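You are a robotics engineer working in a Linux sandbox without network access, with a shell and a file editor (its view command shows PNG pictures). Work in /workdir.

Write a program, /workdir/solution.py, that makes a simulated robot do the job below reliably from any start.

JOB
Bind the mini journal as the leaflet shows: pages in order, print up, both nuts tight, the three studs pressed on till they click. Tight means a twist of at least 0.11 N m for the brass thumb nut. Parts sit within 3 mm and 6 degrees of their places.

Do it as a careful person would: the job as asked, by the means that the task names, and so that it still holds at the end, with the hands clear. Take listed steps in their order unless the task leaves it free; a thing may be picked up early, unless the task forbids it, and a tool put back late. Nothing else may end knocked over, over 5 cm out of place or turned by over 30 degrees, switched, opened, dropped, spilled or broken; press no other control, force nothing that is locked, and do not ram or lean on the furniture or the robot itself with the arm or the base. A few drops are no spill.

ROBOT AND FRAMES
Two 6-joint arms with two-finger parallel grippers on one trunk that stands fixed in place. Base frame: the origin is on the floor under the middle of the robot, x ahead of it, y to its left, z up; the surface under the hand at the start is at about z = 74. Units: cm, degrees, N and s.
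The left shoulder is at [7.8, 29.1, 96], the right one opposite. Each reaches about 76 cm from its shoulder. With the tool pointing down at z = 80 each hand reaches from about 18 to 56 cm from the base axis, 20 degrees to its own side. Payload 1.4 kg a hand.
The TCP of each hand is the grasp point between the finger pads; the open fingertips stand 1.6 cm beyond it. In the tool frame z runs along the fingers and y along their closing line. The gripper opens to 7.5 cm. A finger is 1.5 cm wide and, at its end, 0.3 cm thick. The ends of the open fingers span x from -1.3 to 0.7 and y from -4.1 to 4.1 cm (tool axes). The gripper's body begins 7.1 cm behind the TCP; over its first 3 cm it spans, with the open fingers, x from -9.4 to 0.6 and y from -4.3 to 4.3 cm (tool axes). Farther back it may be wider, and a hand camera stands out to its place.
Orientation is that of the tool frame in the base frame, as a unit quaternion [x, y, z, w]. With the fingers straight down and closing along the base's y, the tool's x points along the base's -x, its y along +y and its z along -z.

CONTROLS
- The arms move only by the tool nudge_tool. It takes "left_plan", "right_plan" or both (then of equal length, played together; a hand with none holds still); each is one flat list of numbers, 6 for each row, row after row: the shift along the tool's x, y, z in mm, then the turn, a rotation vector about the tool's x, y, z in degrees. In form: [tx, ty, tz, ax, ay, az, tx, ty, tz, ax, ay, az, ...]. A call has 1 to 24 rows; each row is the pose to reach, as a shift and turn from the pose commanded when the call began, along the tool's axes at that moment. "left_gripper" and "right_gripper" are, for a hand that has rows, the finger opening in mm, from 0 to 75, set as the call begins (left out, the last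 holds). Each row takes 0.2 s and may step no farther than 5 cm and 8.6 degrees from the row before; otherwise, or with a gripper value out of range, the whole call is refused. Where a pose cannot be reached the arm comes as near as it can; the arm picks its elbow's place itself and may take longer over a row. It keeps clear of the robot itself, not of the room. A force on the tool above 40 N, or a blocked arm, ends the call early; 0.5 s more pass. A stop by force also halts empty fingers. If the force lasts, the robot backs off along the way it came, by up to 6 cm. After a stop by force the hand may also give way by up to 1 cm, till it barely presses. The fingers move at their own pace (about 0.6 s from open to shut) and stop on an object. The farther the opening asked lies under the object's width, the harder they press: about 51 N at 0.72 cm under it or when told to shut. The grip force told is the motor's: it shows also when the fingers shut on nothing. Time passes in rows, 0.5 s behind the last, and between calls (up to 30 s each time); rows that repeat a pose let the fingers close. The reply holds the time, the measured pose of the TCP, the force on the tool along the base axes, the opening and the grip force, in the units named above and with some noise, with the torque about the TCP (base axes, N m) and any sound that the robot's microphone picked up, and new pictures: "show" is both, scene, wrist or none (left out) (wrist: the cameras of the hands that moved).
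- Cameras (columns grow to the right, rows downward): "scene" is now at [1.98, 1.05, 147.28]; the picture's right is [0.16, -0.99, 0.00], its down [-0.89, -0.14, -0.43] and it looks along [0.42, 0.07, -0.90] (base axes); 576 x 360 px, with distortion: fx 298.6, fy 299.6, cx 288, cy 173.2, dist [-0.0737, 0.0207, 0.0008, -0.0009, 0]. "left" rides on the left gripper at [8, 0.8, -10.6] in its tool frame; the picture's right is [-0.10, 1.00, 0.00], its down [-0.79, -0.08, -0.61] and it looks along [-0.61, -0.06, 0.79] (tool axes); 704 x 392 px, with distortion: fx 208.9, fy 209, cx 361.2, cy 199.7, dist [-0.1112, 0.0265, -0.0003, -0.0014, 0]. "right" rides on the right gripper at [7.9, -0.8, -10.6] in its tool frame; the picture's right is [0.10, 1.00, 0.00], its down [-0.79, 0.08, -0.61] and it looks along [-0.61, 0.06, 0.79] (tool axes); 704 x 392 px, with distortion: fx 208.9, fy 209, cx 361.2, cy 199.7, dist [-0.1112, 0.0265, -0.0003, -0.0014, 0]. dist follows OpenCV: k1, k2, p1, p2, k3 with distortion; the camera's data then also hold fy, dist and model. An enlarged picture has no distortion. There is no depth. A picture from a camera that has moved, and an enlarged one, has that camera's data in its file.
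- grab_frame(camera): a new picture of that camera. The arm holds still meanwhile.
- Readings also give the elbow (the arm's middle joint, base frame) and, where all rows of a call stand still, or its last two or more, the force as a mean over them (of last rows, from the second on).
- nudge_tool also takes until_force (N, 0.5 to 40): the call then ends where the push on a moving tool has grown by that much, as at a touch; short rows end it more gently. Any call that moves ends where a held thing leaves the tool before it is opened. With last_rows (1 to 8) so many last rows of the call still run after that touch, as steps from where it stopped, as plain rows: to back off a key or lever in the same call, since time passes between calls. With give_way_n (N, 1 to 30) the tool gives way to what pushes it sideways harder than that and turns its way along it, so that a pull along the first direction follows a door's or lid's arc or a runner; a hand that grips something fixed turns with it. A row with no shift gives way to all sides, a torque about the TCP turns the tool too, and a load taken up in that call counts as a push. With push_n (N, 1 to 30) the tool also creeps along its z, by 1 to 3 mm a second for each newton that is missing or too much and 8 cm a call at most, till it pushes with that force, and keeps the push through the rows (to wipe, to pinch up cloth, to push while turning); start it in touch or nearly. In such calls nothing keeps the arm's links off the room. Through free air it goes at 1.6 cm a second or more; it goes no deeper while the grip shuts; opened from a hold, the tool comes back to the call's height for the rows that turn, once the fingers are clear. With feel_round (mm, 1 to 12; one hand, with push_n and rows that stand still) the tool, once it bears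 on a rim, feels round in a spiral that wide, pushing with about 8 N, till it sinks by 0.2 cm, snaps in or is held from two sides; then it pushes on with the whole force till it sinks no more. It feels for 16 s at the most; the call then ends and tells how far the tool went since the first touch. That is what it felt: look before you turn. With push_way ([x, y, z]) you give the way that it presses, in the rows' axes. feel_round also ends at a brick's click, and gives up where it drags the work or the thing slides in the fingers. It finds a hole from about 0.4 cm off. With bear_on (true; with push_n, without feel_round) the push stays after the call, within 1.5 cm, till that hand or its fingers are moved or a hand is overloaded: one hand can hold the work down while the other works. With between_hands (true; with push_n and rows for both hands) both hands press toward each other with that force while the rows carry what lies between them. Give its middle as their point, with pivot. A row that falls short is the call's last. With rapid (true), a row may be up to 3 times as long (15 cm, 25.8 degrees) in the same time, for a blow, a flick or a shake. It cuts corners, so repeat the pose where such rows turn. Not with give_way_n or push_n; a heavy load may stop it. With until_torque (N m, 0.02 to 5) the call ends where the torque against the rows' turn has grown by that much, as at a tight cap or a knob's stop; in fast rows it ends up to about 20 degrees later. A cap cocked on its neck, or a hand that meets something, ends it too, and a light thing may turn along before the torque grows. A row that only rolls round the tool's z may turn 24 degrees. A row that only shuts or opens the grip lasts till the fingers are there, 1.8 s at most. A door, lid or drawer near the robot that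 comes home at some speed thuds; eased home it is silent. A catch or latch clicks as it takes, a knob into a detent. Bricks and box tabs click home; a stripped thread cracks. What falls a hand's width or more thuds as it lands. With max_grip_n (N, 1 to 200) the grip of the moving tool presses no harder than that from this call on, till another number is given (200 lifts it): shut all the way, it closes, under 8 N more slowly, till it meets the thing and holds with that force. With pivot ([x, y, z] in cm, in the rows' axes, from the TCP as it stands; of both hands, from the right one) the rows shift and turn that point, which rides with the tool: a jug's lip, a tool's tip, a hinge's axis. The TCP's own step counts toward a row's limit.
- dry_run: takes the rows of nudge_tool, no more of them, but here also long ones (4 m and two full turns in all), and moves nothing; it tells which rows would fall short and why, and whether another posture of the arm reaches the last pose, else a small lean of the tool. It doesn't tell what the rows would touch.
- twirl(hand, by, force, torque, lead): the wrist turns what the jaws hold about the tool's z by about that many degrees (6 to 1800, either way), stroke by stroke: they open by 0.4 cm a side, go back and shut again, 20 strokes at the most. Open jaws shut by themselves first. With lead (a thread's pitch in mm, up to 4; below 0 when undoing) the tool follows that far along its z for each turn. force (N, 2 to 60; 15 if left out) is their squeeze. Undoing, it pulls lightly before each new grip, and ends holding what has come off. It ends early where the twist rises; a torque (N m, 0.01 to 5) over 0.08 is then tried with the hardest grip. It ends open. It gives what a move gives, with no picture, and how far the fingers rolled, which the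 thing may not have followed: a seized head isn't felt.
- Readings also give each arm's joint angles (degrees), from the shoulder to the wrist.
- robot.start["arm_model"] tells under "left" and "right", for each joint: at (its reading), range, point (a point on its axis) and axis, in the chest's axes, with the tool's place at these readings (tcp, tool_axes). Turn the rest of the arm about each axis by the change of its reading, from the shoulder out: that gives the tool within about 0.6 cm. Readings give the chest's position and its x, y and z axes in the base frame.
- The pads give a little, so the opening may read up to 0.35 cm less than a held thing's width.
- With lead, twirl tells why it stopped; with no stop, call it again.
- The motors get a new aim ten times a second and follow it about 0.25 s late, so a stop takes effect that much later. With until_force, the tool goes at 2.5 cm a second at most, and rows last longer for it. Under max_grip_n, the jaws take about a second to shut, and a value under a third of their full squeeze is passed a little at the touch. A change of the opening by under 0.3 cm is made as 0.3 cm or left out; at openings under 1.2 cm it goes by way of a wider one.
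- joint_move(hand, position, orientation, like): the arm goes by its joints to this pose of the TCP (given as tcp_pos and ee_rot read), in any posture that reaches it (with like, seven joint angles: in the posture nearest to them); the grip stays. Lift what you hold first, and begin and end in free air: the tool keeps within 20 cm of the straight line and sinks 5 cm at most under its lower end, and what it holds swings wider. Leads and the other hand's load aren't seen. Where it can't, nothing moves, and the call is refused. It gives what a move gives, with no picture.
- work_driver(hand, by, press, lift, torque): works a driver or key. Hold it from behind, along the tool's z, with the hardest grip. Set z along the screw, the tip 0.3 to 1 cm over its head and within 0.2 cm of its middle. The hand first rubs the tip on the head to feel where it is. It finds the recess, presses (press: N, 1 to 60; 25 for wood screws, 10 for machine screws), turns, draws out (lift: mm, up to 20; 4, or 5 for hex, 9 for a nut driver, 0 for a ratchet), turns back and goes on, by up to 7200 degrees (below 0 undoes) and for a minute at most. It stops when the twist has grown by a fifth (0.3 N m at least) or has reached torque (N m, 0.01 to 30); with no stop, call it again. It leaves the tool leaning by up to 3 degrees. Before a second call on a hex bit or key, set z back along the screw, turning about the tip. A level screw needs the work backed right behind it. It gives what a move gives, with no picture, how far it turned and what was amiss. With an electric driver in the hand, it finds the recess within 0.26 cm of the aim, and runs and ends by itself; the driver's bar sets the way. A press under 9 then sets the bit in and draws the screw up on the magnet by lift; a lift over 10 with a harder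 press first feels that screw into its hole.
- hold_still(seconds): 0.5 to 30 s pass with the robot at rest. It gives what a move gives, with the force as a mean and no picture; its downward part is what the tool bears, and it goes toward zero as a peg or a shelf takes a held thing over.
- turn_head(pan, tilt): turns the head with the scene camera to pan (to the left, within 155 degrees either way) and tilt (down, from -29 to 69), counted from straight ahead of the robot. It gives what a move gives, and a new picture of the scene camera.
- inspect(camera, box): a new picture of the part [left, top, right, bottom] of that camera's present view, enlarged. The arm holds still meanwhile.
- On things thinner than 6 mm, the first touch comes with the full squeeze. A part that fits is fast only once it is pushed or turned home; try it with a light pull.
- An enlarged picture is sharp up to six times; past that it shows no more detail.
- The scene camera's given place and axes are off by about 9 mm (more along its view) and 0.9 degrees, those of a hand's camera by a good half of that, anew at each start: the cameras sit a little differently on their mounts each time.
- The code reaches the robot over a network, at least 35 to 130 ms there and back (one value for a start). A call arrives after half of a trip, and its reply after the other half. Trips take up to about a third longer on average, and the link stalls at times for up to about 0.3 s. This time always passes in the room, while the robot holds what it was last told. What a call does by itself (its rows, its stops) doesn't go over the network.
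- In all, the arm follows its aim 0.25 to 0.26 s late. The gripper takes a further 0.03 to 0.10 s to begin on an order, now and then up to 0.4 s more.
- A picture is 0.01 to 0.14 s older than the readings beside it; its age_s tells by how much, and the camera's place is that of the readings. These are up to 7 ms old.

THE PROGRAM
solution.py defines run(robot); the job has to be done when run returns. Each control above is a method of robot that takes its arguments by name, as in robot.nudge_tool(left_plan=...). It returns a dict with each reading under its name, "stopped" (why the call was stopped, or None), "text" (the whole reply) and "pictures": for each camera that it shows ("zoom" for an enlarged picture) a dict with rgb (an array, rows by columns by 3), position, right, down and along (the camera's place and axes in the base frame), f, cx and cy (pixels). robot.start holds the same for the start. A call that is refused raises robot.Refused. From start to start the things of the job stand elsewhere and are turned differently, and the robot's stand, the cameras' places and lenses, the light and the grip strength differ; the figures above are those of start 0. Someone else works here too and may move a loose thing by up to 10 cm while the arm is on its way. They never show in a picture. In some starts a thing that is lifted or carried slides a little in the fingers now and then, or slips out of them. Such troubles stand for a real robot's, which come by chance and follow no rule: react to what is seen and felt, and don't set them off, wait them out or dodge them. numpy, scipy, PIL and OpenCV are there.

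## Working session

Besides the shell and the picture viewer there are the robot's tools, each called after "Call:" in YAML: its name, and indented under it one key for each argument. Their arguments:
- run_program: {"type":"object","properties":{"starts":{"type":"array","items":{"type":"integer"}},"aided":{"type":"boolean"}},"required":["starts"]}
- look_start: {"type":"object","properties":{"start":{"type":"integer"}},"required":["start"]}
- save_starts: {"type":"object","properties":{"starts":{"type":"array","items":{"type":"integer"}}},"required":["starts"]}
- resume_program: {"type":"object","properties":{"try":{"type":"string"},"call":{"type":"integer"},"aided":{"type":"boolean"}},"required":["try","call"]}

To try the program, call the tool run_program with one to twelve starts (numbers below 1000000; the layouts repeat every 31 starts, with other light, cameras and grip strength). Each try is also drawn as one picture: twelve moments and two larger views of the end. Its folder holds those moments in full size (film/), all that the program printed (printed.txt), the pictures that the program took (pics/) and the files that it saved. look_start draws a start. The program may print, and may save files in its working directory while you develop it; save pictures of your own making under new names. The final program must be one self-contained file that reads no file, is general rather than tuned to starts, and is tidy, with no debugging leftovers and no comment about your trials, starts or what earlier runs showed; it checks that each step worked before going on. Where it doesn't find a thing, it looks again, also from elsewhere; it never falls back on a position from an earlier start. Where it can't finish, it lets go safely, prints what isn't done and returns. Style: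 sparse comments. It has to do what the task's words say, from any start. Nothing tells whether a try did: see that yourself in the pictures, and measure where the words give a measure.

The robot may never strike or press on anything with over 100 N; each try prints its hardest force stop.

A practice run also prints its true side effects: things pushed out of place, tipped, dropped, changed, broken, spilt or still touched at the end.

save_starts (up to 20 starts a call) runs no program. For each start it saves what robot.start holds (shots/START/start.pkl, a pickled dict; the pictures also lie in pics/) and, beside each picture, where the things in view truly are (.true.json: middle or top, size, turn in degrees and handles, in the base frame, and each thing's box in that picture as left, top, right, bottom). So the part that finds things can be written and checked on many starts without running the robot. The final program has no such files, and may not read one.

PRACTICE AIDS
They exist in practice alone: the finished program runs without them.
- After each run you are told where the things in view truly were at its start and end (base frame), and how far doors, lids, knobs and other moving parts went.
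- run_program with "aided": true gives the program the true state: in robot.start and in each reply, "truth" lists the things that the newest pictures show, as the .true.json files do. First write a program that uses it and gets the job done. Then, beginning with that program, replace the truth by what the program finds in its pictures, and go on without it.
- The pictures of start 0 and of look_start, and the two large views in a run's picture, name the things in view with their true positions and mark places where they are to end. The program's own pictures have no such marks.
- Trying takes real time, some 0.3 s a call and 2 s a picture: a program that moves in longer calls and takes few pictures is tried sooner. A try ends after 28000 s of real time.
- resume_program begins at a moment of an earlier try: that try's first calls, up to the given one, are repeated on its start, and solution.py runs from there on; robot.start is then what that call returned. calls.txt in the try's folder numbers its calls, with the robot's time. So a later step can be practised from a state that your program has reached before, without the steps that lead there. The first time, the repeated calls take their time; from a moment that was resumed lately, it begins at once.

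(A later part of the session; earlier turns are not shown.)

```bash
cd /workdir && cat src/h_bench.py src/k_job.py src/z_run.py x4.py dbg.py
```

```text
PARKED = np.array([24.0, 40.0, 100.0])
SWEEP = [(13, -5), (13, 5), (0, 0), (-12, 0), (5, -24), (5, 24)]
HELD = [0.02, 0.02, 0.02, 0.2, 0.2, 0.2]


class Bench:
    """What is known of the things on the bench, and the moves that all steps share. One hand works at a time."""

    def __init__(self, robot):
        self.robot = robot
        self.hands = [Hand(robot, side) for side in ("left", "right")]
        self.sheets, self.nuts, self.studs = binding_order(), nuts(), studs()
        self.things, self.done = self.sheets + self.nuts + self.studs, []
        self.hand = self.load = self.hold = self.span = self.source = self.support = self.trouble = None
        self.board = np.eye(4)
        self.head_turns = [(0, 58), (8, 64), (-8, 53)]

    def others(self, thing):
        return [other for other in self.things if other is not thing and other.T is not None]

    def level(self, count):
        """The top of the stack with that many sheets on it."""
        return BOARD_Z + sum(sheet.thickness for sheet in self.sheets[:count])

    def prepare(self):
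        for hand in self.hands:
            hand.travel(tool(PARKED * [1, hand.sign, 1]), lambda T: 0, opening=7.5)
            hand.sync()
        view = self.survey()[0]
        R = turn([0, 0, heading((view.T @ inv(view.told))[:3, 0])])
        for hand in self.hands:
            hand.world = frame((view.T[:3, 3] - R @ view.told[:3, 3]) * [1, 1, 0], R)
        for hand in sorted(self.hands, key=lambda hand: -norm(hand.shoulder[:2])):
            self.use(hand)
            self.calibrate()

    def head_views(self):
        pan, tilt = self.head_turns[0]
        self.head_turns.append(self.head_turns.pop(0))
        whole = View(self.robot.turn_head(pan=pan, tilt=tilt)["pictures"]["scene"])
        world, views = inv(find_mat(whole)), []
        for y in (0, 28, -28):
            uv = whole.project([[x, y + dy, MAT_Z] for x in BENCH[:, 0] for dy in (-17, 17)], world @ whole.told)
            box = np.clip([uv.min(0), uv.max(0)], 0, whole.size).astype(int).ravel().tolist()
            view = View(self.robot.inspect(camera="scene", box=box)["pictures"]["zoom"])
            view.T = world @ view.told
            views.append(locate(view, 1.0, 2.0))
            world = view.T @ inv(view.told)
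        return views

    def survey(self):
        """Looks over the bench from the head for all that is still loose."""
        self.park()
        for _ in range(6):
            try:
                views = self.head_views()
                break
            except Trouble:
                continue
        else:
            raise Trouble("the mat doesn't show")
        for thing in self.things:
            if thing not in self.done:
                score, T = thing.spot(views, self.others(thing))
                say("   spot", thing.name, score, T[:3, 3] if score else None) if score < 0.85 or thing.T is None and self.done else 0  #D
                if score > 0.6 and (thing.T is None or norm(T[:2, 3] - thing.T[:2, 3]) > 2):
                    thing.T, thing.view, thing.astray = T, None, bool(self.done)
        return views

    def search(self, thing):
        """Looks for a thing from the head and, while it doesn't show clearly, from the hands."""
        views, thing.astray = self.survey(), True
        for x, y in SWEEP:
            if thing.T is not None:
                return
            self.use(self.nearest_hand([x, y]))
            self.cross(self.vantage(np.array([x, y, 92.0])))
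            views.append(self.hand.look([[x + dx, y + dy, MAT_Z] for dx in (-8, 8) for dy in (-14, 14)]))
            score, T = thing.spot(views[-1:], self.others(thing))
            say("   sweep", x, y, score, T[:3, 3] if score else None)  #D
            thing.T = T if score > 0.6 else None
        score, T = thing.spot(views, self.others(thing))
        if score < 0.25:
            thing.refuted = ()
            raise Trouble(f"the {thing.name} is nowhere to be seen")
        thing.T = T

    def calibrate(self):
        """Finds the camera's place on the hand and the hand's over the mat, and checks both on the posts."""
        hand, tips = self.hand, [[PAD, y, TIP] for y in (-4.8, 4.8)]
        views = [hand.picture(carry(hand.pose, tips), 100)]
        for x, y, z in ((-9, 7, 89), (-11, 12, 91), (-7, 4, 88), (-12, 1, 90)):
            hand.forget()
            try:
                self.cross(self.vantage([x, y * hand.sign, z]))
                views.append(hand.picture(carry(hand.pose, tips), 100))
                hand.fingertips(views)
                hand.look([x + 4, y * hand.sign, MAT_Z])
                self.cross(self.vantage([-2, POST_Y, 86]))
                if self.measure_posts(hand.look([0, POST_Y, BOARD_Z])):
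                    return
            except Trouble as trouble:
                say("calibrate", trouble)  #D
                continue
        raise Trouble(f"the {hand.side} hand can't find its place over the mat")

    def vantage(self, point):
        """The pose at point, or as near to it as will do, from which the camera looks on."""
        for back, lean in ((0, 0), (0, 10), (0, 20), (3, 20), (3, 30), (6, 30), (9, 30), (12, 30)):
            yaw = self.hand.bearing(point) * min(back / 6, 1)
            goal = tool(point - turn([0, 0, self.hand.bearing(point)])[:, 0] * back, lean, yaw)
            if self.hand.elbow(goal) > 35:
                return goal
        raise Trouble("a place to look from is out of reach")

    def measure_posts(self, view):
        """Follows the back board's play in the jig. Tells whether the posts show where they should."""
        places = [self.board @ frame([x, POST_Y, POST_Z - 0.5]) for x in (-POST_X, POST_X)]
        fits = [POST.fit([view], T, [0.2, 0.2, 0.01, 0.1, 0.1, 0.1]) for T in places]
        shifts = np.array([gap(T, place)[:3] for (T, _), place in zip(fits, places)])
        say("posts", fits[0][0][:2, 3], fits[1][0][:2, 3], fits[0][1], fits[1][1], view.support)  #D
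        if np.ptp(shifts[:, 0]) > 0.12:
            shifts[:, 0] = min(shifts[:, 0], key=abs)
        if min(sureness for _, sureness in fits) < 0.5 or np.abs(shifts).max() > 0.3:
            return False
        near, far = shifts + [T[:3, 3] for T in places]
        R = turn([0, 0, heading(far - near)])
        self.board = frame(((near + far) / 2 - R @ [0, POST_Y, 0]) * [1, 1, 0], R)
        return True

    def park(self):
        if self.hand is not None:
            self.cross(self.hand.world @ tool(PARKED * [1, self.hand.sign, 1]))
            self.hand = None

    def nearest_hand(self, place):
        return min(self.hands, key=lambda hand: norm(hand.shoulder[:2] - place[:2]) - 8 * (hand is self.hand))

    def use(self, hand):
        if hand is not self.hand:
            self.park()
            self.hand = hand

    def cross(self, goal, opening=None):
        """Goes to goal over everything on the bench, low with a load so that a slip does no harm."""
        hand = self.hand
        points = np.vstack([finger_points(max(hand.width, opening or 0)), hand.body])
        if self.load is not None:
            points = np.vstack([points, carry(self.hold, self.load.shell)])
        floor = 81.0 if self.load is None else 78.5
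        hand.travel(goal, lambda T: max(crossing_lift(carry(T, points), floor), hand.trunk_lift(T)), opening=opening)

    def see(self, thing, T):
        view = self.hand.look(carry(T, 1.2 * thing.shell))
        self.support = view.support
        return [view if isinstance(thing, Sheet) else self.hand.picture(T[:3, 3], 120)]

    def grasp(self, thing, width, force):
        if not -0.6 < self.hand.grip(0, force) - width < 0.35:
            raise Trouble(f"the fingers missed the {thing.name}")
        self.load, self.hold, self.span, self.source = thing, inv(self.hand.pose) @ thing.T, width, self.hand.pose
        self.hold[1, 3], thing.T, thing.view = 0, None, None

    def watch(self, sigma=HELD, slip=None, hidden=0.0):
        """Sees where the load sits in the fingers now, and gives its pose."""
        if self.hand.width < self.span - 0.6:
            raise Trouble(f"the {self.load.name} slipped out")
        views = self.see(self.load, self.hand.pose @ self.hold)
        T = self.load.find(views, self.hand.pose @ self.hold, sigma, slip or self.load.slip, hidden=hidden + self.load.hidden)
        say("   watch", T[:3, 3], "slip", gap(T, self.hand.pose @ self.hold), self.load.sure, self.support)  #D
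        self.hold = inv(self.hand.pose) @ T
        return T

    def line_up(self, entry, points, tolerance, height):
        """Brings the load to where a dip by height takes these points of it to their places at entry."""
        hand = self.hand
        for _ in range(8):
            self.watch()
            way = hand.dip_way()[0]
            goal = moved(entry @ inv(self.hold), -height * way)
            measure = gauge(carry(entry, points), tolerance, goal[:3, 3]) @ (np.eye(6) + np.outer(way, np.eye(6)[2]))
            measure, miss = np.vstack([measure, np.diag([0, 0, 3, 0.25, 0.25, 0.1])[2:]]), gap(goal, hand.pose)
            say("   line", measure @ miss, hand.q[2])  #D
            if norm(measure @ miss) < 1.2:
                return
            if norm(miss[:3]) > 0.6 or norm(miss[3:5]) > 3:
                hand.go(goal, pace=0.7)
            else:
                hand.settle(goal, measure, 4)
        self.watch()

    def let_go(self, T, extra=0.9):
        thing, self.load = self.load, None
        thing.T = T
        self.hand.grip(self.span + extra)
        self.hand.go(raised(self.hand.pose, 4), slack=9)

    def set_down(self, goal):
        """Takes the tool to goal, or as near to it as the load and the fingers leave room for, and lets go."""
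        hand, thing = self.hand, self.load
        self.cross(raised(goal, 1.2))
        with contextlib.suppress(Trouble):
            self.watch()
        points = np.vstack([carry(self.hold, thing.underside), finger_points(self.span, self.span + 0.9)])
        goal = raised(goal, 0.12 - headroom(carry(goal, points), self.others(thing)))
        hand.go(raised(goal, 0.1), pace=0.5)
        hand.look(goal[:3, 3])
        hand.settle(goal, np.diag(1 / np.array([0.5, 0.5, 0.15, 2, 2, 4])), 5)
        say("   set down", (hand.pose @ self.hold)[:3, 3], tilt(hand.pose @ self.hold), gap(goal, hand.pose))  #D
        self.let_go(raised(hand.pose @ self.hold, -0.15))

    def closed_tips(self, point):
        """Brings the shut fingers to just above point, leaning as far as the reach asks for."""
        ways = [(hand, frame(point) @ pinch(lean, 0, 0, PAD * np.sin(np.radians(lean)))) for hand in self.hands for lean in range(0, 45, 5)]
        hand, goal = min(ways, key=lambda way: 10 * easing(way[0].elbow(way[1])) + 180 - tilt(way[1]) + 10 * (way[0] is not self.hand))
        self.use(hand)
        self.cross(raised(goal, 2), opening=0)
        hand.look(point)
        hand.go(raised(goal, 0.8), pace=0.7)
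        hand.look(point)
        hand.settle(moved(goal, -0.8 * hand.dip_way()[0]), np.diag(1 / np.array([0.15, 0.15, 0.2, 3, 3, 5])), 6)


def recover(bench):
    """Frees the hand after trouble, and sets down what it still holds."""
    hand, thing = bench.hand, bench.load
    if hand is None:
        return
    if thing is not None and hand.grip(0) < bench.span - 0.6:
        if isinstance(thing, Sheet):
            thing.T, thing.astray = hand.pose @ bench.hold, True
        thing = bench.load = None
    if thing is None and hand.width < 7:
        hand.grip(hand.width + 0.8)
    if hand.trunk_lift(hand.pose):
        hand.go(moved(hand.pose, np.r_[3.0, 0, 1, 0, 0, 0]), slack=9)
    hand.go(raised(hand.pose, 3), slack=9)
    hand.sync()
    if isinstance(thing, Sheet):
        stops = [T @ inv(bench.hold) for T in rail_stops(bench, thing)]
    else:
        stops = [] if thing is None else [landing(bench, hand, 180 - tilt(hand.pose), hand)]
    for stop in stops:
        if stop is not None and hand.elbow(stop) > 30:
            if isinstance(thing, Sheet):
                carry_sheet(bench, stop @ bench.hold)
            return bench.set_down(stop)
    if thing is not None:
        bench.set_down(bench.source)


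def finish(bench, thing):
    """Works on a thing, move by move, till it is in its place. Tells whether it got there."""
    step = bind_sheet if thing in bench.sheets else screw_nut if thing in bench.nuts else press_stud
    patience = 20
    while patience > 0:
        patience -= 1 if thing.T is not None else 3
        try:
            if bench.load is not None:
                recover(bench)
            if thing.T is None:
                bench.search(thing)
            if step(bench, thing):
                return True
        except Trouble as trouble:
            say("TROUBLE", trouble)  #D
            bench.trouble = trouble
            with contextlib.suppress(Trouble):
                recover(bench)
    return False


def work(bench):
    for thing in bench.things:
        if thing not in bench.done:
            mark(bench)  #D
            if finish(bench, thing):
                bench.done.append(thing)
                say("DONE", thing.name)  #D
            elif thing in bench.sheets:
                return


def wind_up(bench):
    """Lets go, takes the hands clear and tells what is left undone."""
    for _ in range(3):
        try:
            if bench.load is not None:
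                recover(bench)
            bench.park()
            break
        except Trouble:
            with contextlib.suppress(Trouble):
                recover(bench)
    left = [thing.name for thing in bench.things if thing not in bench.done]
    print(f"Not done: {', '.join(left)} ({bench.trouble})." if left else "The journal is bound.")


def run(robot):
    bench = Bench(robot)
    try:
        bench.prepare()
        work(bench)
    except (Trouble, robot.Refused) as trouble:
        bench.trouble = trouble
    wind_up(bench)


LIMIT = 1500


def main(robot):
    bench = Bench(robot)
    try:
        bench.prepare()
        say("world", bench.hands[0].world[:2, 3], *[(t.name, None if t.T is None else t.T[:2, 3].round(1).tolist()) for t in bench.things[11:]])
        work(bench)
    except (Trouble, robot.Refused) as trouble:
        bench.trouble = trouble
    wind_up(bench)


def again(robot, bench):
    work(bench)
    wind_up(bench)


import base64, io, pickle, sys, traceback, zlib

RESUME = None
LIMIT = globals().get('LIMIT', 1300)


class Enough(BaseException):
    pass


def freeze(obj, robot):
    class P(pickle.Pickler):
        def persistent_id(self, o):
            if o is robot:
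                return "robot"
            if isinstance(o, type) and globals().get(o.__name__) is o and o.__name__ not in ("Rotation",):
                return "class " + o.__name__
            if isinstance(o, np.ndarray) and o.size > 60000:
                return "big"
    f = io.BytesIO()
    P(f).dump(obj)
    return zlib.compress(f.getvalue())


def thaw(data, robot):
    class U(pickle.Unpickler):
        def persistent_load(self, k):
            return robot if k == "robot" else None if k == "big" else globals()[k[6:]]
    return U(io.BytesIO(zlib.decompress(data))).load()


class Spy:
    def __init__(self, robot, first=0):
        self.robot, self.start, self.Refused = robot, robot.start, robot.Refused
        self.log = [("start", {}, self.lean(robot.start))]
        self.out = open("dbg.txt", "w")
        self.t, self.first = 0, first

    def lean(self, r):
        return {a: ({c: {x: y for x, y in p.items() if x != "rgb"} for c, p in b.items()} if a == "pictures" else b) for a, b in r.items()}

    def __getattr__(self, name):
        def call(**k):
            if len(self.log) > LIMIT:
                raise Enough
            try:
                r = getattr(self.robot, name)(**k)
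            except self.Refused as e:
                self.log.append((name, k, {"refused": str(e)}))
                self.say("REFUSED", name, str(e)[:200])
                raise
            self.t = r.get("time_s", self.t)
            self.log.append((name, k, self.lean(r)))
            return r
        return call

    def say(self, *a):
        with np.printoptions(precision=2, suppress=True, linewidth=200):
            print(f"[{self.first + len(self.log) - 1} {self.t:.0f}]", *[round(float(x), 2) if isinstance(x, (float, np.floating)) else x for x in a], file=self.out, flush=True)

    def mark(self, obj):
        n = self.first + len(self.log) - 1
        open(f"ck_{n}.bin", "wb").write(freeze(obj, self))
        self.say("CHECKPOINT", n)

    def truth(self, name):
        for _, _, r in self.log[::-1]:
            t = r.get("truth")
            t = t["things"] if isinstance(t, dict) else t or []
            t = [x for x in t if name in x["name"]]
            if t:
                return [(x["centre"], x["yaw"], x["tilt"]) for x in t]


def run(robot):
    global say, mark
    spy = Spy(robot, RESUME[0] if RESUME else 0)
    say, mark = spy.say, spy.mark
    seen, plain = {}, View.__init__

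    def noting(view, picture):
        plain(view, picture)
        seen[spy.first + len(spy.log) - 1] = view.__dict__
        for k in list(seen)[-40:-39]:
            seen[k] = dict(seen[k], rgb=None)
    View.__init__ = noting
    try:
        if RESUME:
            again(spy, thaw(base64.b64decode(RESUME[1]), spy))
        else:
            main(spy)
    except Enough:
        print('CALL LIMIT')
    except Exception:
        say(traceback.format_exc())
        print("EXC", traceback.format_exc().splitlines()[-1])
    finally:
        pickle.dump(spy.log, open("log.pkl", "wb"))
        pickle.dump({k: dict(v, rgb=None) for k, v in seen.items()}, open("views.pkl", "wb"))
```

```bash
cd /workdir && cat src/j_parts.py
```

```text
LEANS = [*range(-35, 50, 5), 47, 49, 51]
LEVEL, BANKED = [(lean, 0) for lean in LEANS], [*itertools.product(range(43, 62, 3), (15, -15, 25, -25, 35, -35))]
STEP, TIGHT = 7.5, 0.21
Grip = collections.namedtuple("Grip", "cost hand lean yaw bank goal width extra")


def size_up(bench, part):
    """Sees how the part lies. Unless that was clear and still holds, the view from before counts too."""
    before, part.T = part.T, None
    views = bench.see(part, before)
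    if part.view is not None and part.certain:
        with contextlib.suppress(Trouble):
            part.T = part.find(views, before, [0.2, 0.2, 0.02, 0.3, 0.3, 0.3])
            say("   still", gap(part.T, before)[:3], part.sure, bench.support)  #D
            return
    elif part.view is not None:
        views.insert(0, part.view)
    known, part.view = part.view is not None, None
    try:
        part.T, part.view = part.size_up(views, before[:3, 3], bench.others(part)), views[-1]
    except Trouble:
        part.refuted += () if known else (before[:3, 3],)
        raise
    say("   lies", part.T[:3, 3], "tilt", tilt(part.T), heading(part.T[:3, 2]), [round(float(f[0]), 2) for f in part.fits[:3]], part.fits[0][1], part.certain, bench.support, bench.robot.truth(part.name.replace(" stud", " cover").replace("near ", "").replace("far ", "")))  #D


def overlook(bench, part):
    """Looks at the part as steeply as the reach allows."""
    place = part.T[:3, 3]
    hand = bench.nearest_hand(place)
    bench.use(hand)
    for back, lean, swing in itertools.product((0, 3, 6, 9), range(0, 50, 5), (0, 40, -40, 80, -80)):
        goal = frame(place) @ pinch(lean, hand.bearing(place) + swing, 7, -back)
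        if hand.elbow(goal) > 25 and hand.sees(goal, place):
            bench.cross(goal, opening=5)
            return size_up(bench, part)
    part.refuted, part.T = (*part.refuted, place), None
    raise Trouble(f"the {part.name} is out of reach")


def pinches(part, others, stances):
    """The ways to pinch the part that leave the gripper room, without a hand yet: across it or, on its side, by its ends."""
    ends = np.vstack([circle(r * part.radius, 0, 12) for r in (0.45, 0.7)])
    if abs(part.T[2, 2]) > 0.95:
        kinds, lows = [(yaw, 0, part.width, part.waist, 1) for yaw in range(0, 360, 10)], (-0.25, 0, 0.25)
    else:
        axis, lows = heading(part.T[:3, 2]), (-0.25, -0.5, 0, 0.25)
        kinds = [(axis + yaw + skew, skew, part.width, part.waist, 1) for yaw in (0, 180) for skew in (0, 8, -8)]
        kinds += [(axis + yaw + skew, skew, part.height, ends, 2.5) for yaw in (90, 270) for skew in (0, 10, -10) if abs(part.T[2, 2]) < 0.25]
    options = list(itertools.product(lows, (0, 0.3, -0.3, 0.55, -0.55, -0.8, -1.1, -1.4)))
    for (yaw, skew, width, contact, worth), (lean, bank) in itertools.product(kinds, stances):
        if bank and abs((yaw + 180) % 360 - 180) > 60:
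            continue
        goals = np.array([frame(part.T[:3, 3]) @ pinch(lean, yaw, *option, bank) for option in options])
        held = np.minimum([worth * on_pads(carry(inv(goal) @ part.T, contact)) for goal in goals], 1)
        goals, held, grips = goals[held > 0.1], held[held > 0.1], []
        for extra in (1.6, 1.0) if len(goals) else ():
            points = np.vstack([carry(goal, finger_points(width - 0.2, width + extra)) for goal in goals])
            tight, easy = ((points[:, 2] - surface(points, others, margin=m)).reshape(len(goals), -1).min(1) for m in (0.03, 0.3))
            costs = 2 * (1 - held) + 0.3 / held + (1.6 - extra) + 1.5 * (easy < 0.12) + (tight < 0.12) + (width < part.width)
            costs += abs(skew) / 5 + abs(bank) / 15
            grips += [Grip(cost, None, lean, yaw, bank, goal, width, extra) for cost, goal, room in zip(costs, goals, tight) if room > 0.02]
        yield sorted(grips, key=lambda grip: grip.cost)


def part_grips(bench, part, stances):
    """For each hand, lean and yaw the best pinch within reach."""
    others, place, found = bench.others(part), part.T[:3, 3], []
    for grips, hand in itertools.product(pinches(part, others, stances), bench.hands):
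        for grip in grips[:12]:
            swing, trunk = apart(grip.yaw, hand.bearing(place)), hand.trunk_room(inv(hand.world) @ grip.goal)
            if swing > 140 or trunk < 0.7 or not hand.sees(raised(grip.goal, 2.5), place):
                continue
            body = carry(grip.goal, hand.body)
            if headroom(body, others, margin=0.4) < 0.1:
                continue
            bend = hand.elbow(grip.goal)
            if bend > 8 and hand.elbow(raised(grip.goal, 2.5)):
                failed = sum(old.hand is hand and abs(old.lean - grip.lean) < 11 and apart(old.yaw, grip.yaw) < 25 for old in part.failed)
                cramped = 2 * (headroom(body, others, margin=1.1) < 0.4) + max(2.5 - trunk, 0)
                found.append(grip._replace(cost=grip.cost + 0.5 * easing(bend) + swing / 200 + cramped + 1.5 * failed, hand=hand))
            break
    return found


def seat_ways(bench, part, seat):
    """For each hand and lean that can bring the part to its seat: the cost, the yaw and how far the fingers may open."""
    others, ways = bench.others(part), {}
    for hand, lean, swing in itertools.product(bench.hands, range(0, 45, 5), (0, 15, -15, 30, -30, 50, -50, 70, -70)):
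        yaw = hand.bearing(seat[:3, 3]) + swing
        goal = seat @ pinch(lean, yaw, -0.25)
        bend = hand.elbow(goal)
        for extra in (1.3, 1.0, 0.7) if bend > 25 else ():
            cost = lean / 10 + easing(bend) + 2 * (1.3 - extra) + abs(swing) / 200
            if cost < ways.get((hand, lean), [np.inf])[0] and headroom(carry(goal, finger_points(part.width + extra)), others) > 0:
                ways[hand, lean] = cost, yaw, extra
    return ways


def landing(bench, hand, lean, lead, bank=0.0):
    """A tool pose with that lean over free mat: for lead to go on from, or else where hand has every lean at its command."""
    others = bench.others(bench.load)
    spots = [np.array([x, y, MAT_Z + 0.6]) for x in (-12.6, -10, -7.5, -2, 2) for y in np.arange(-35, 36, 3.5)]
    spots = [p for p in spots if headroom(p + np.vstack([circle(r, 0, 16) for r in (0.8, 1.6, 2.2)]), others) > 0.5]
    reach = lambda hand, p: abs(norm(hand.shoulder[:2] - p[:2]) - 35)
    for p in sorted(spots, key=lambda p: reach(hand, p) + reach(lead or hand, p))[:25]:
        for swing in (0, 30, -30, 60, -60, 90, -90):
            goals = [frame(p) @ pinch(a, hand.bearing(p) + swing, -0.4 + abs(b) / 40, 0, b) for a, b in [(lean, bank)] + [(-35, 0), (45, 0)] * (lead is None)]
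            if all(hand.elbow(T) > 30 and hand.elbow(raised(T, 4)) > 20 and headroom(carry(T, hand.body), others, margin=1.5) > 0.35
                   and headroom(carry(T, finger_points(3.6)), others, margin=0.5) > 0 for T in goals):
                if lead is None or lead.elbow(frame(p) @ pinch(25, lead.bearing(p), 0)) > 45:
                    return goals[0]


def part_route(bench, part, seats):
    """A grip, and the pose at which to set the part down again if it can't go straight to its seat.

    Setting it down with another lean than it was taken with tips it over; it then settles on an end or on its side.
    """
    (lead, _), (onward, _, _) = min(seats.items(), key=lambda way: way[1][0])
    routes, stops, grips = [], {}, part_grips(bench, part, LEVEL)
    if min((grip.cost for grip in grips), default=np.inf) > 4:
        grips += part_grips(bench, part, BANKED)
    for grip in grips:
        if tilt(part.T) < 10 and not grip.bank and (grip.hand, grip.lean) in seats and abs(lowest(grip.goal) - part.T[2, 3] + 0.15) < 0.2:
            routes.append((grip.cost + seats[grip.hand, grip.lean][0] - onward - 2, grip, None, 0))
        for lean in LEANS:
            tipped = tilt(pinch(lean, grip.yaw, 0, 0, grip.bank / 2) @ inv(grip.goal) @ part.T)
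            for left, rest, slack in ((0, 0, 22 + 25 * (1.4 - part.height)), (1, 90, 12), (2, 180, 15)):
                if abs(tipped - rest) <= slack:
                    routes.append((grip.cost + 6 * left + 2 * abs(tipped - rest) / slack + (abs(grip.lean) + abs(lean)) / 60, grip, lean, left))
    for total, grip, lean, left in sorted(routes, key=lambda route: route[0]):
        key = grip.hand, lean, None if left else lead, grip.bank / 2
        if lean is not None and key not in stops:
            stops[key] = landing(bench, *key)
        if lean is None or stops[key] is not None:
            say("==", part.name, total, grip.hand.side, "lean", grip.lean, "yaw", grip.yaw, "cost", grip.cost, "then", lean, left, None if lean is None else stops[key][:2, 3], grip.width, grip.extra, "bank", grip.bank)  #D
            return grip, stops.get(key)
    raise Trouble(f"there is no way to take the {part.name}")


def take_part(bench, part, grip):
    """Pinches the part, unless it doesn't lie as planned."""
    hand, planned = bench.hand, part.T
    about, part.failed = frame(-planned[:3, 3]) @ grip.goal, (*part.failed, grip)
    bench.cross(raised(grip.goal, 2.5), opening=grip.width + grip.extra)
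    hand.sync()
    size_up(bench, part)
    if norm(part.T[:3, 3] - planned[:3, 3]) > 0.6 or part.T[:3, 2] @ planned[:3, 2] < 0.94:
        return False
    hand.go(raised(frame(part.T[:3, 3]) @ about, 0.1), pace=1.2)
    T, part.view = part.T, None
    with contextlib.suppress(Trouble):
        views = bench.see(part, T)
        sag = 0.02 + 0.3 / (2 + bench.support)
        T = part.find(views, T, [0.15, 0.15, sag, 0.3, 0.3, 0.3], [0.5, 0.5, sag, 1, 1, 1], hidden=0.2)
    say("   between", gap(T, part.T)[:3], part.sure, bench.support)  #D
    part.T, goal = frame(T[:3, 3], turn([0, 0, grip.yaw])) if tilt(T) < 10 else T, frame(T[:3, 3]) @ about
    hand.settle(goal, np.diag(1 / np.array([0.17, 0.17, 0.1, 2, 2, 4])), 8)
    say("   settled", gap(goal, hand.pose), hand.q[2])  #D
    if norm(gap(goal, hand.pose)[:3]) > 0.35:
        raise Trouble(f"the fingers can't get at the {part.name}")
    bench.grasp(part, grip.width, 45)
    bench.watch([0.15, 0.15, 0.03, 1, 1, 1], [0.4, 0.4, 0.05 + abs(grip.bank) / 200, *[3 + abs(grip.bank) / 3] * 3])
    part.failed = ()
    return True


def fetch_part(bench, part, seat):
    """One move toward having the part upright in the hand. Once it is, gives its pose at seat and the fingers' room there."""
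    if part.view is None:
        overlook(bench, part)
    seats = seat_ways(bench, part, seat)
    if not seats:
        raise Trouble(f"the place of the {part.name} is out of reach")
    grip, stop = part_route(bench, part, seats)
    bench.use(grip.hand)
    if take_part(bench, part, grip):
        if stop is None:
            _, yaw, extra = seats[grip.hand, grip.lean]
            return seat @ frame([0, 0, 0], turn([0, 0, yaw])), extra
        bench.set_down(stop)
    return None, None


def thread_part(bench, part, pin, top, seat, depth):
    """Lowers the held part onto the pin whose tip is at height top, till it is that deep on it. Gives its seat as found."""
    hand, bottom = bench.hand, -part.height / 2 * UP
    bench.cross(raised(seat, top + 1.9 + part.height / 2 - seat[2, 3]) @ inv(bench.hold))
    bench.watch()
    expected = frame([*seat[:2, 3], top - pin.height / 2])
    found = pin.find([hand.picture(expected[:3, 3], 120)], expected, *([s, s, 0.01, 0.1, 0.1, 0.1] for s in (0.12, 0.3)))
    say("   pin", found[:3, 3], gap(found, expected)[:2], pin.sure)  #D
    seat = frame([*found[:2, 3], seat[2, 3]], seat[:3, :3])
    entry = raised(seat, top + part.height / 2 - seat[2, 3])
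    for aside in (0, 0, 0.1, -0.1):
        bench.line_up(entry @ frame([aside, 0, 0]), bottom, [0.06, 0.06, 0.2], 0.35)
        hand.lower((hand.pose @ bench.hold)[2, 3] - entry[2, 3] + depth + 0.25)
        T = bench.watch()
        off = carry(T, bottom) - carry(entry, bottom)
        say("   dip", off, tilt(T), hand.reply[hand.side + "_contact_force"])  #D
        if off[2] < -depth and norm(off[:2]) < 0.25 and tilt(T) < 8:
            return seat
        hand.go(raised(hand.pose, 0.5 - off[2]), pace=0.7)
    raise Trouble(f"the {part.name} doesn't go onto the {pin.name}")


def sits_on(bench, part, seat, play):
    """The part's height over its seat, seen upright on its pin there."""
    part.T = None
    T = part.find(bench.see(part, seat), raised(seat, play), [0.06, 0.06, play + 0.05, 1, 1, 0.1], [0.15, 0.15, 0.5, 8, 8, 0.1])
    say("   sits", gap(T, seat), part.sure, bench.support)  #D
    if norm(T[:2, 3] - seat[:2, 3]) > 0.3 or tilt(T) > 10 or T[2, 3] > seat[2, 3] + 0.85:
        part.T = T
        raise Trouble(f"the {part.name} doesn't sit on its pin")
    part.T = seat
    return T[2, 3] - seat[2, 3]


def stroke_plan(bench, seat):
    """The hand, and its poses about the nut's middle along the best clockwise stroke."""
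    plans = []
    for hand, lean in itertools.product(bench.hands, (14, 20, 26, 32, 38)):
        yaws = hand.bearing(seat[:3, 3]) + STEP * np.arange(10, -11, -1)
        grips = [pinch(lean, yaw, -0.2, 0.3 * np.sin(np.radians(lean))) for yaw in yaws]
        bends = np.array([hand.elbow(frame(seat[:3, 3]) @ grip) for grip in grips])
        for least in (30, 45, 60):
            for fit, run in itertools.groupby(range(len(grips)), key=lambda i: bends[i] > least):
                run = list(run)
                if fit and len(run) > 5:
                    plans.append((lean / 12 + easing(least) + 30 / len(run), hand, [grips[i] for i in run]))
    if not plans:
        raise Trouble("the nut is out of reach")
    return min(plans, key=lambda plan: plan[0])[1:]


def stroke(hand, poses, snug):
    """Turns the held nut through the poses; from where it resists, in short steps. Gives the twist that it then bears."""
    def twist():
        force, moment = (np.array(hand.reply[hand.side + key]) for key in ("_contact_force", "_moment"))
        return moment[2] + np.cross(hand.pose[:3, 3] - carry(hand.pose, [0, 0, TIP]), force)[2] / 100

    if not snug:
        try:
            hand.go(*poses, slack=0.5, learn=False, until_torque=0.15)
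            return twist()
        except Trouble:
            if "torque" not in str(hand.reply["stopped"]):
                raise
        poses = poses[np.argmin([norm(gap(T, hand.pose)[3:]) for T in poses]) + 1:]
        say("   snug", len(poses), twist())  #D
    for first in range(0, len(poses), 2):
        hand.go(*poses[first:first + 2], slack=0.5, learn=False)
        say("      twist", twist(), hand.width, hand.reply[hand.side + "_finger_force"], [t[1] for t in hand.robot.truth("nut") or []])  #D
        if twist() > TIGHT:
            break
    return twist()


def tighten(bench, nut, seat):
    """Turns the nut down stroke by stroke, till the twist is well above what is asked for."""
    hand, grips = stroke_plan(bench, seat)
    bench.use(hand)
    at, twist = frame(seat[:3, 3] + 0.5 * UP), 0
    say("== strokes", hand.side, 180 - tilt(grips[0]), STEP * (len(grips) - 1))  #D
    bench.cross(raised(at @ grips[0], 2), opening=nut.width + 1.3)
    hand.sync()
    sits_on(bench, nut, seat, 0.3)
    hand.go(at @ grips[0], pace=0.8)
    for count in range(int(9 * 360 / STEP / (len(grips) - 1))):
        if count % 4 == 0:
            at[2, 3] = seat[2, 3] + np.clip(sits_on(bench, nut, seat, 0.3) - 0.05, 0, 0.5)
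        hand.settle(at @ grips[0], np.diag(1 / np.array([0.18, 0.18, 0.2, 2, 2, 5])), 5)
        if not -0.6 < hand.grip(0, 200) - nut.width < 0.35:
            raise Trouble(f"the fingers missed the {nut.name}")
        start = inv(at @ grips[0]) @ hand.pose
        twist = stroke(hand, [raised(at, -0.25) @ grip @ start for grip in grips[1:]], twist > TIGHT / 2)
        say("   stroke", count, twist, hand.q[2], bench.robot.truth("nut"))  #D
        hand.grip(nut.width + 1.3)
        if twist > TIGHT:
            hand.go(raised(hand.pose, 3), slack=9)
            hand.sync()
            return sits_on(bench, nut, seat, 0) < 0.3
        hand.go(*[raised(at, 0.1) @ grip for grip in grips[-2::-1]], slack=0.5, learn=False)
    raise Trouble(f"the {nut.name} doesn't get tight")


def on_pin(part, seat):
    return part.T is not None and norm(part.T[:3, 3] - seat[:3, 3]) < 0.8 and tilt(part.T) < 10


def screw_nut(bench, nut):
    """One move toward screwing the nut on. Tells whether it is now tight."""
    x = (-POST_X, POST_X)[bench.nuts.index(nut)]
    seat = frame(carry(bench.board, [x, POST_Y, bench.level(len(bench.sheets)) + nut.height / 2]))
    if on_pin(nut, seat):
        return tighten(bench, nut, nut.T)
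    seat, extra = fetch_part(bench, nut, seat)
    if seat is not None:
        bench.let_go(thread_part(bench, nut, POST, POST_Z, seat, 0.25), extra)
    return False


def press_home(hand, point):
    """Presses down at point, harder and harder till something snaps, and eases off again."""
    q, snaps = hand.q, hand.snaps
    for force in range(8, 33, 4):
        reply = hand.bear(q, point, [force - 2, force, force, force])
        say("   press", force, reply[hand.side + "_contact_force"], hand.pose[:3, 3], reply.get("heard"), reply["stopped"])  #D
        if reply["stopped"] or hand.snaps > snaps:
            break
    hand.bear(q, point, [0.6 * force, 0.3 * force, 0, 0])


def press_stud(bench, stud):
    """One move toward pressing the stud on. Tells whether it has now clicked home."""
    top = bench.level(len(bench.sheets) - 1)
    seat = frame(carry(bench.board, [POST_X * (bench.studs.index(stud) - 1), PEG_Y, top + stud.height / 2]))
    snaps = sum(hand.snaps for hand in bench.hands)
    if on_pin(stud, seat):
        seat = stud.T
        bench.closed_tips(carry(seat, stud.height / 2 * UP))
        bench.hand.lower(0.9)
        press_home(bench.hand, seat[:3, 3])
        bench.hand.go(raised(bench.hand.pose, 4), slack=9)
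        bench.hand.grip(5)
    else:
        seat, extra = fetch_part(bench, stud, seat)
        if seat is None:
            return False
        seat = thread_part(bench, stud, PEG, top + PEG.height, seat, 0.1)
        if sum(hand.snaps for hand in bench.hands) == snaps:
            press_home(bench.hand, seat[:3, 3])
        bench.let_go(seat, extra)
    stud.clicked |= sum(hand.snaps for hand in bench.hands) > snaps
    return sits_on(bench, stud, seat, 0) < 0.15 and stud.clicked
```

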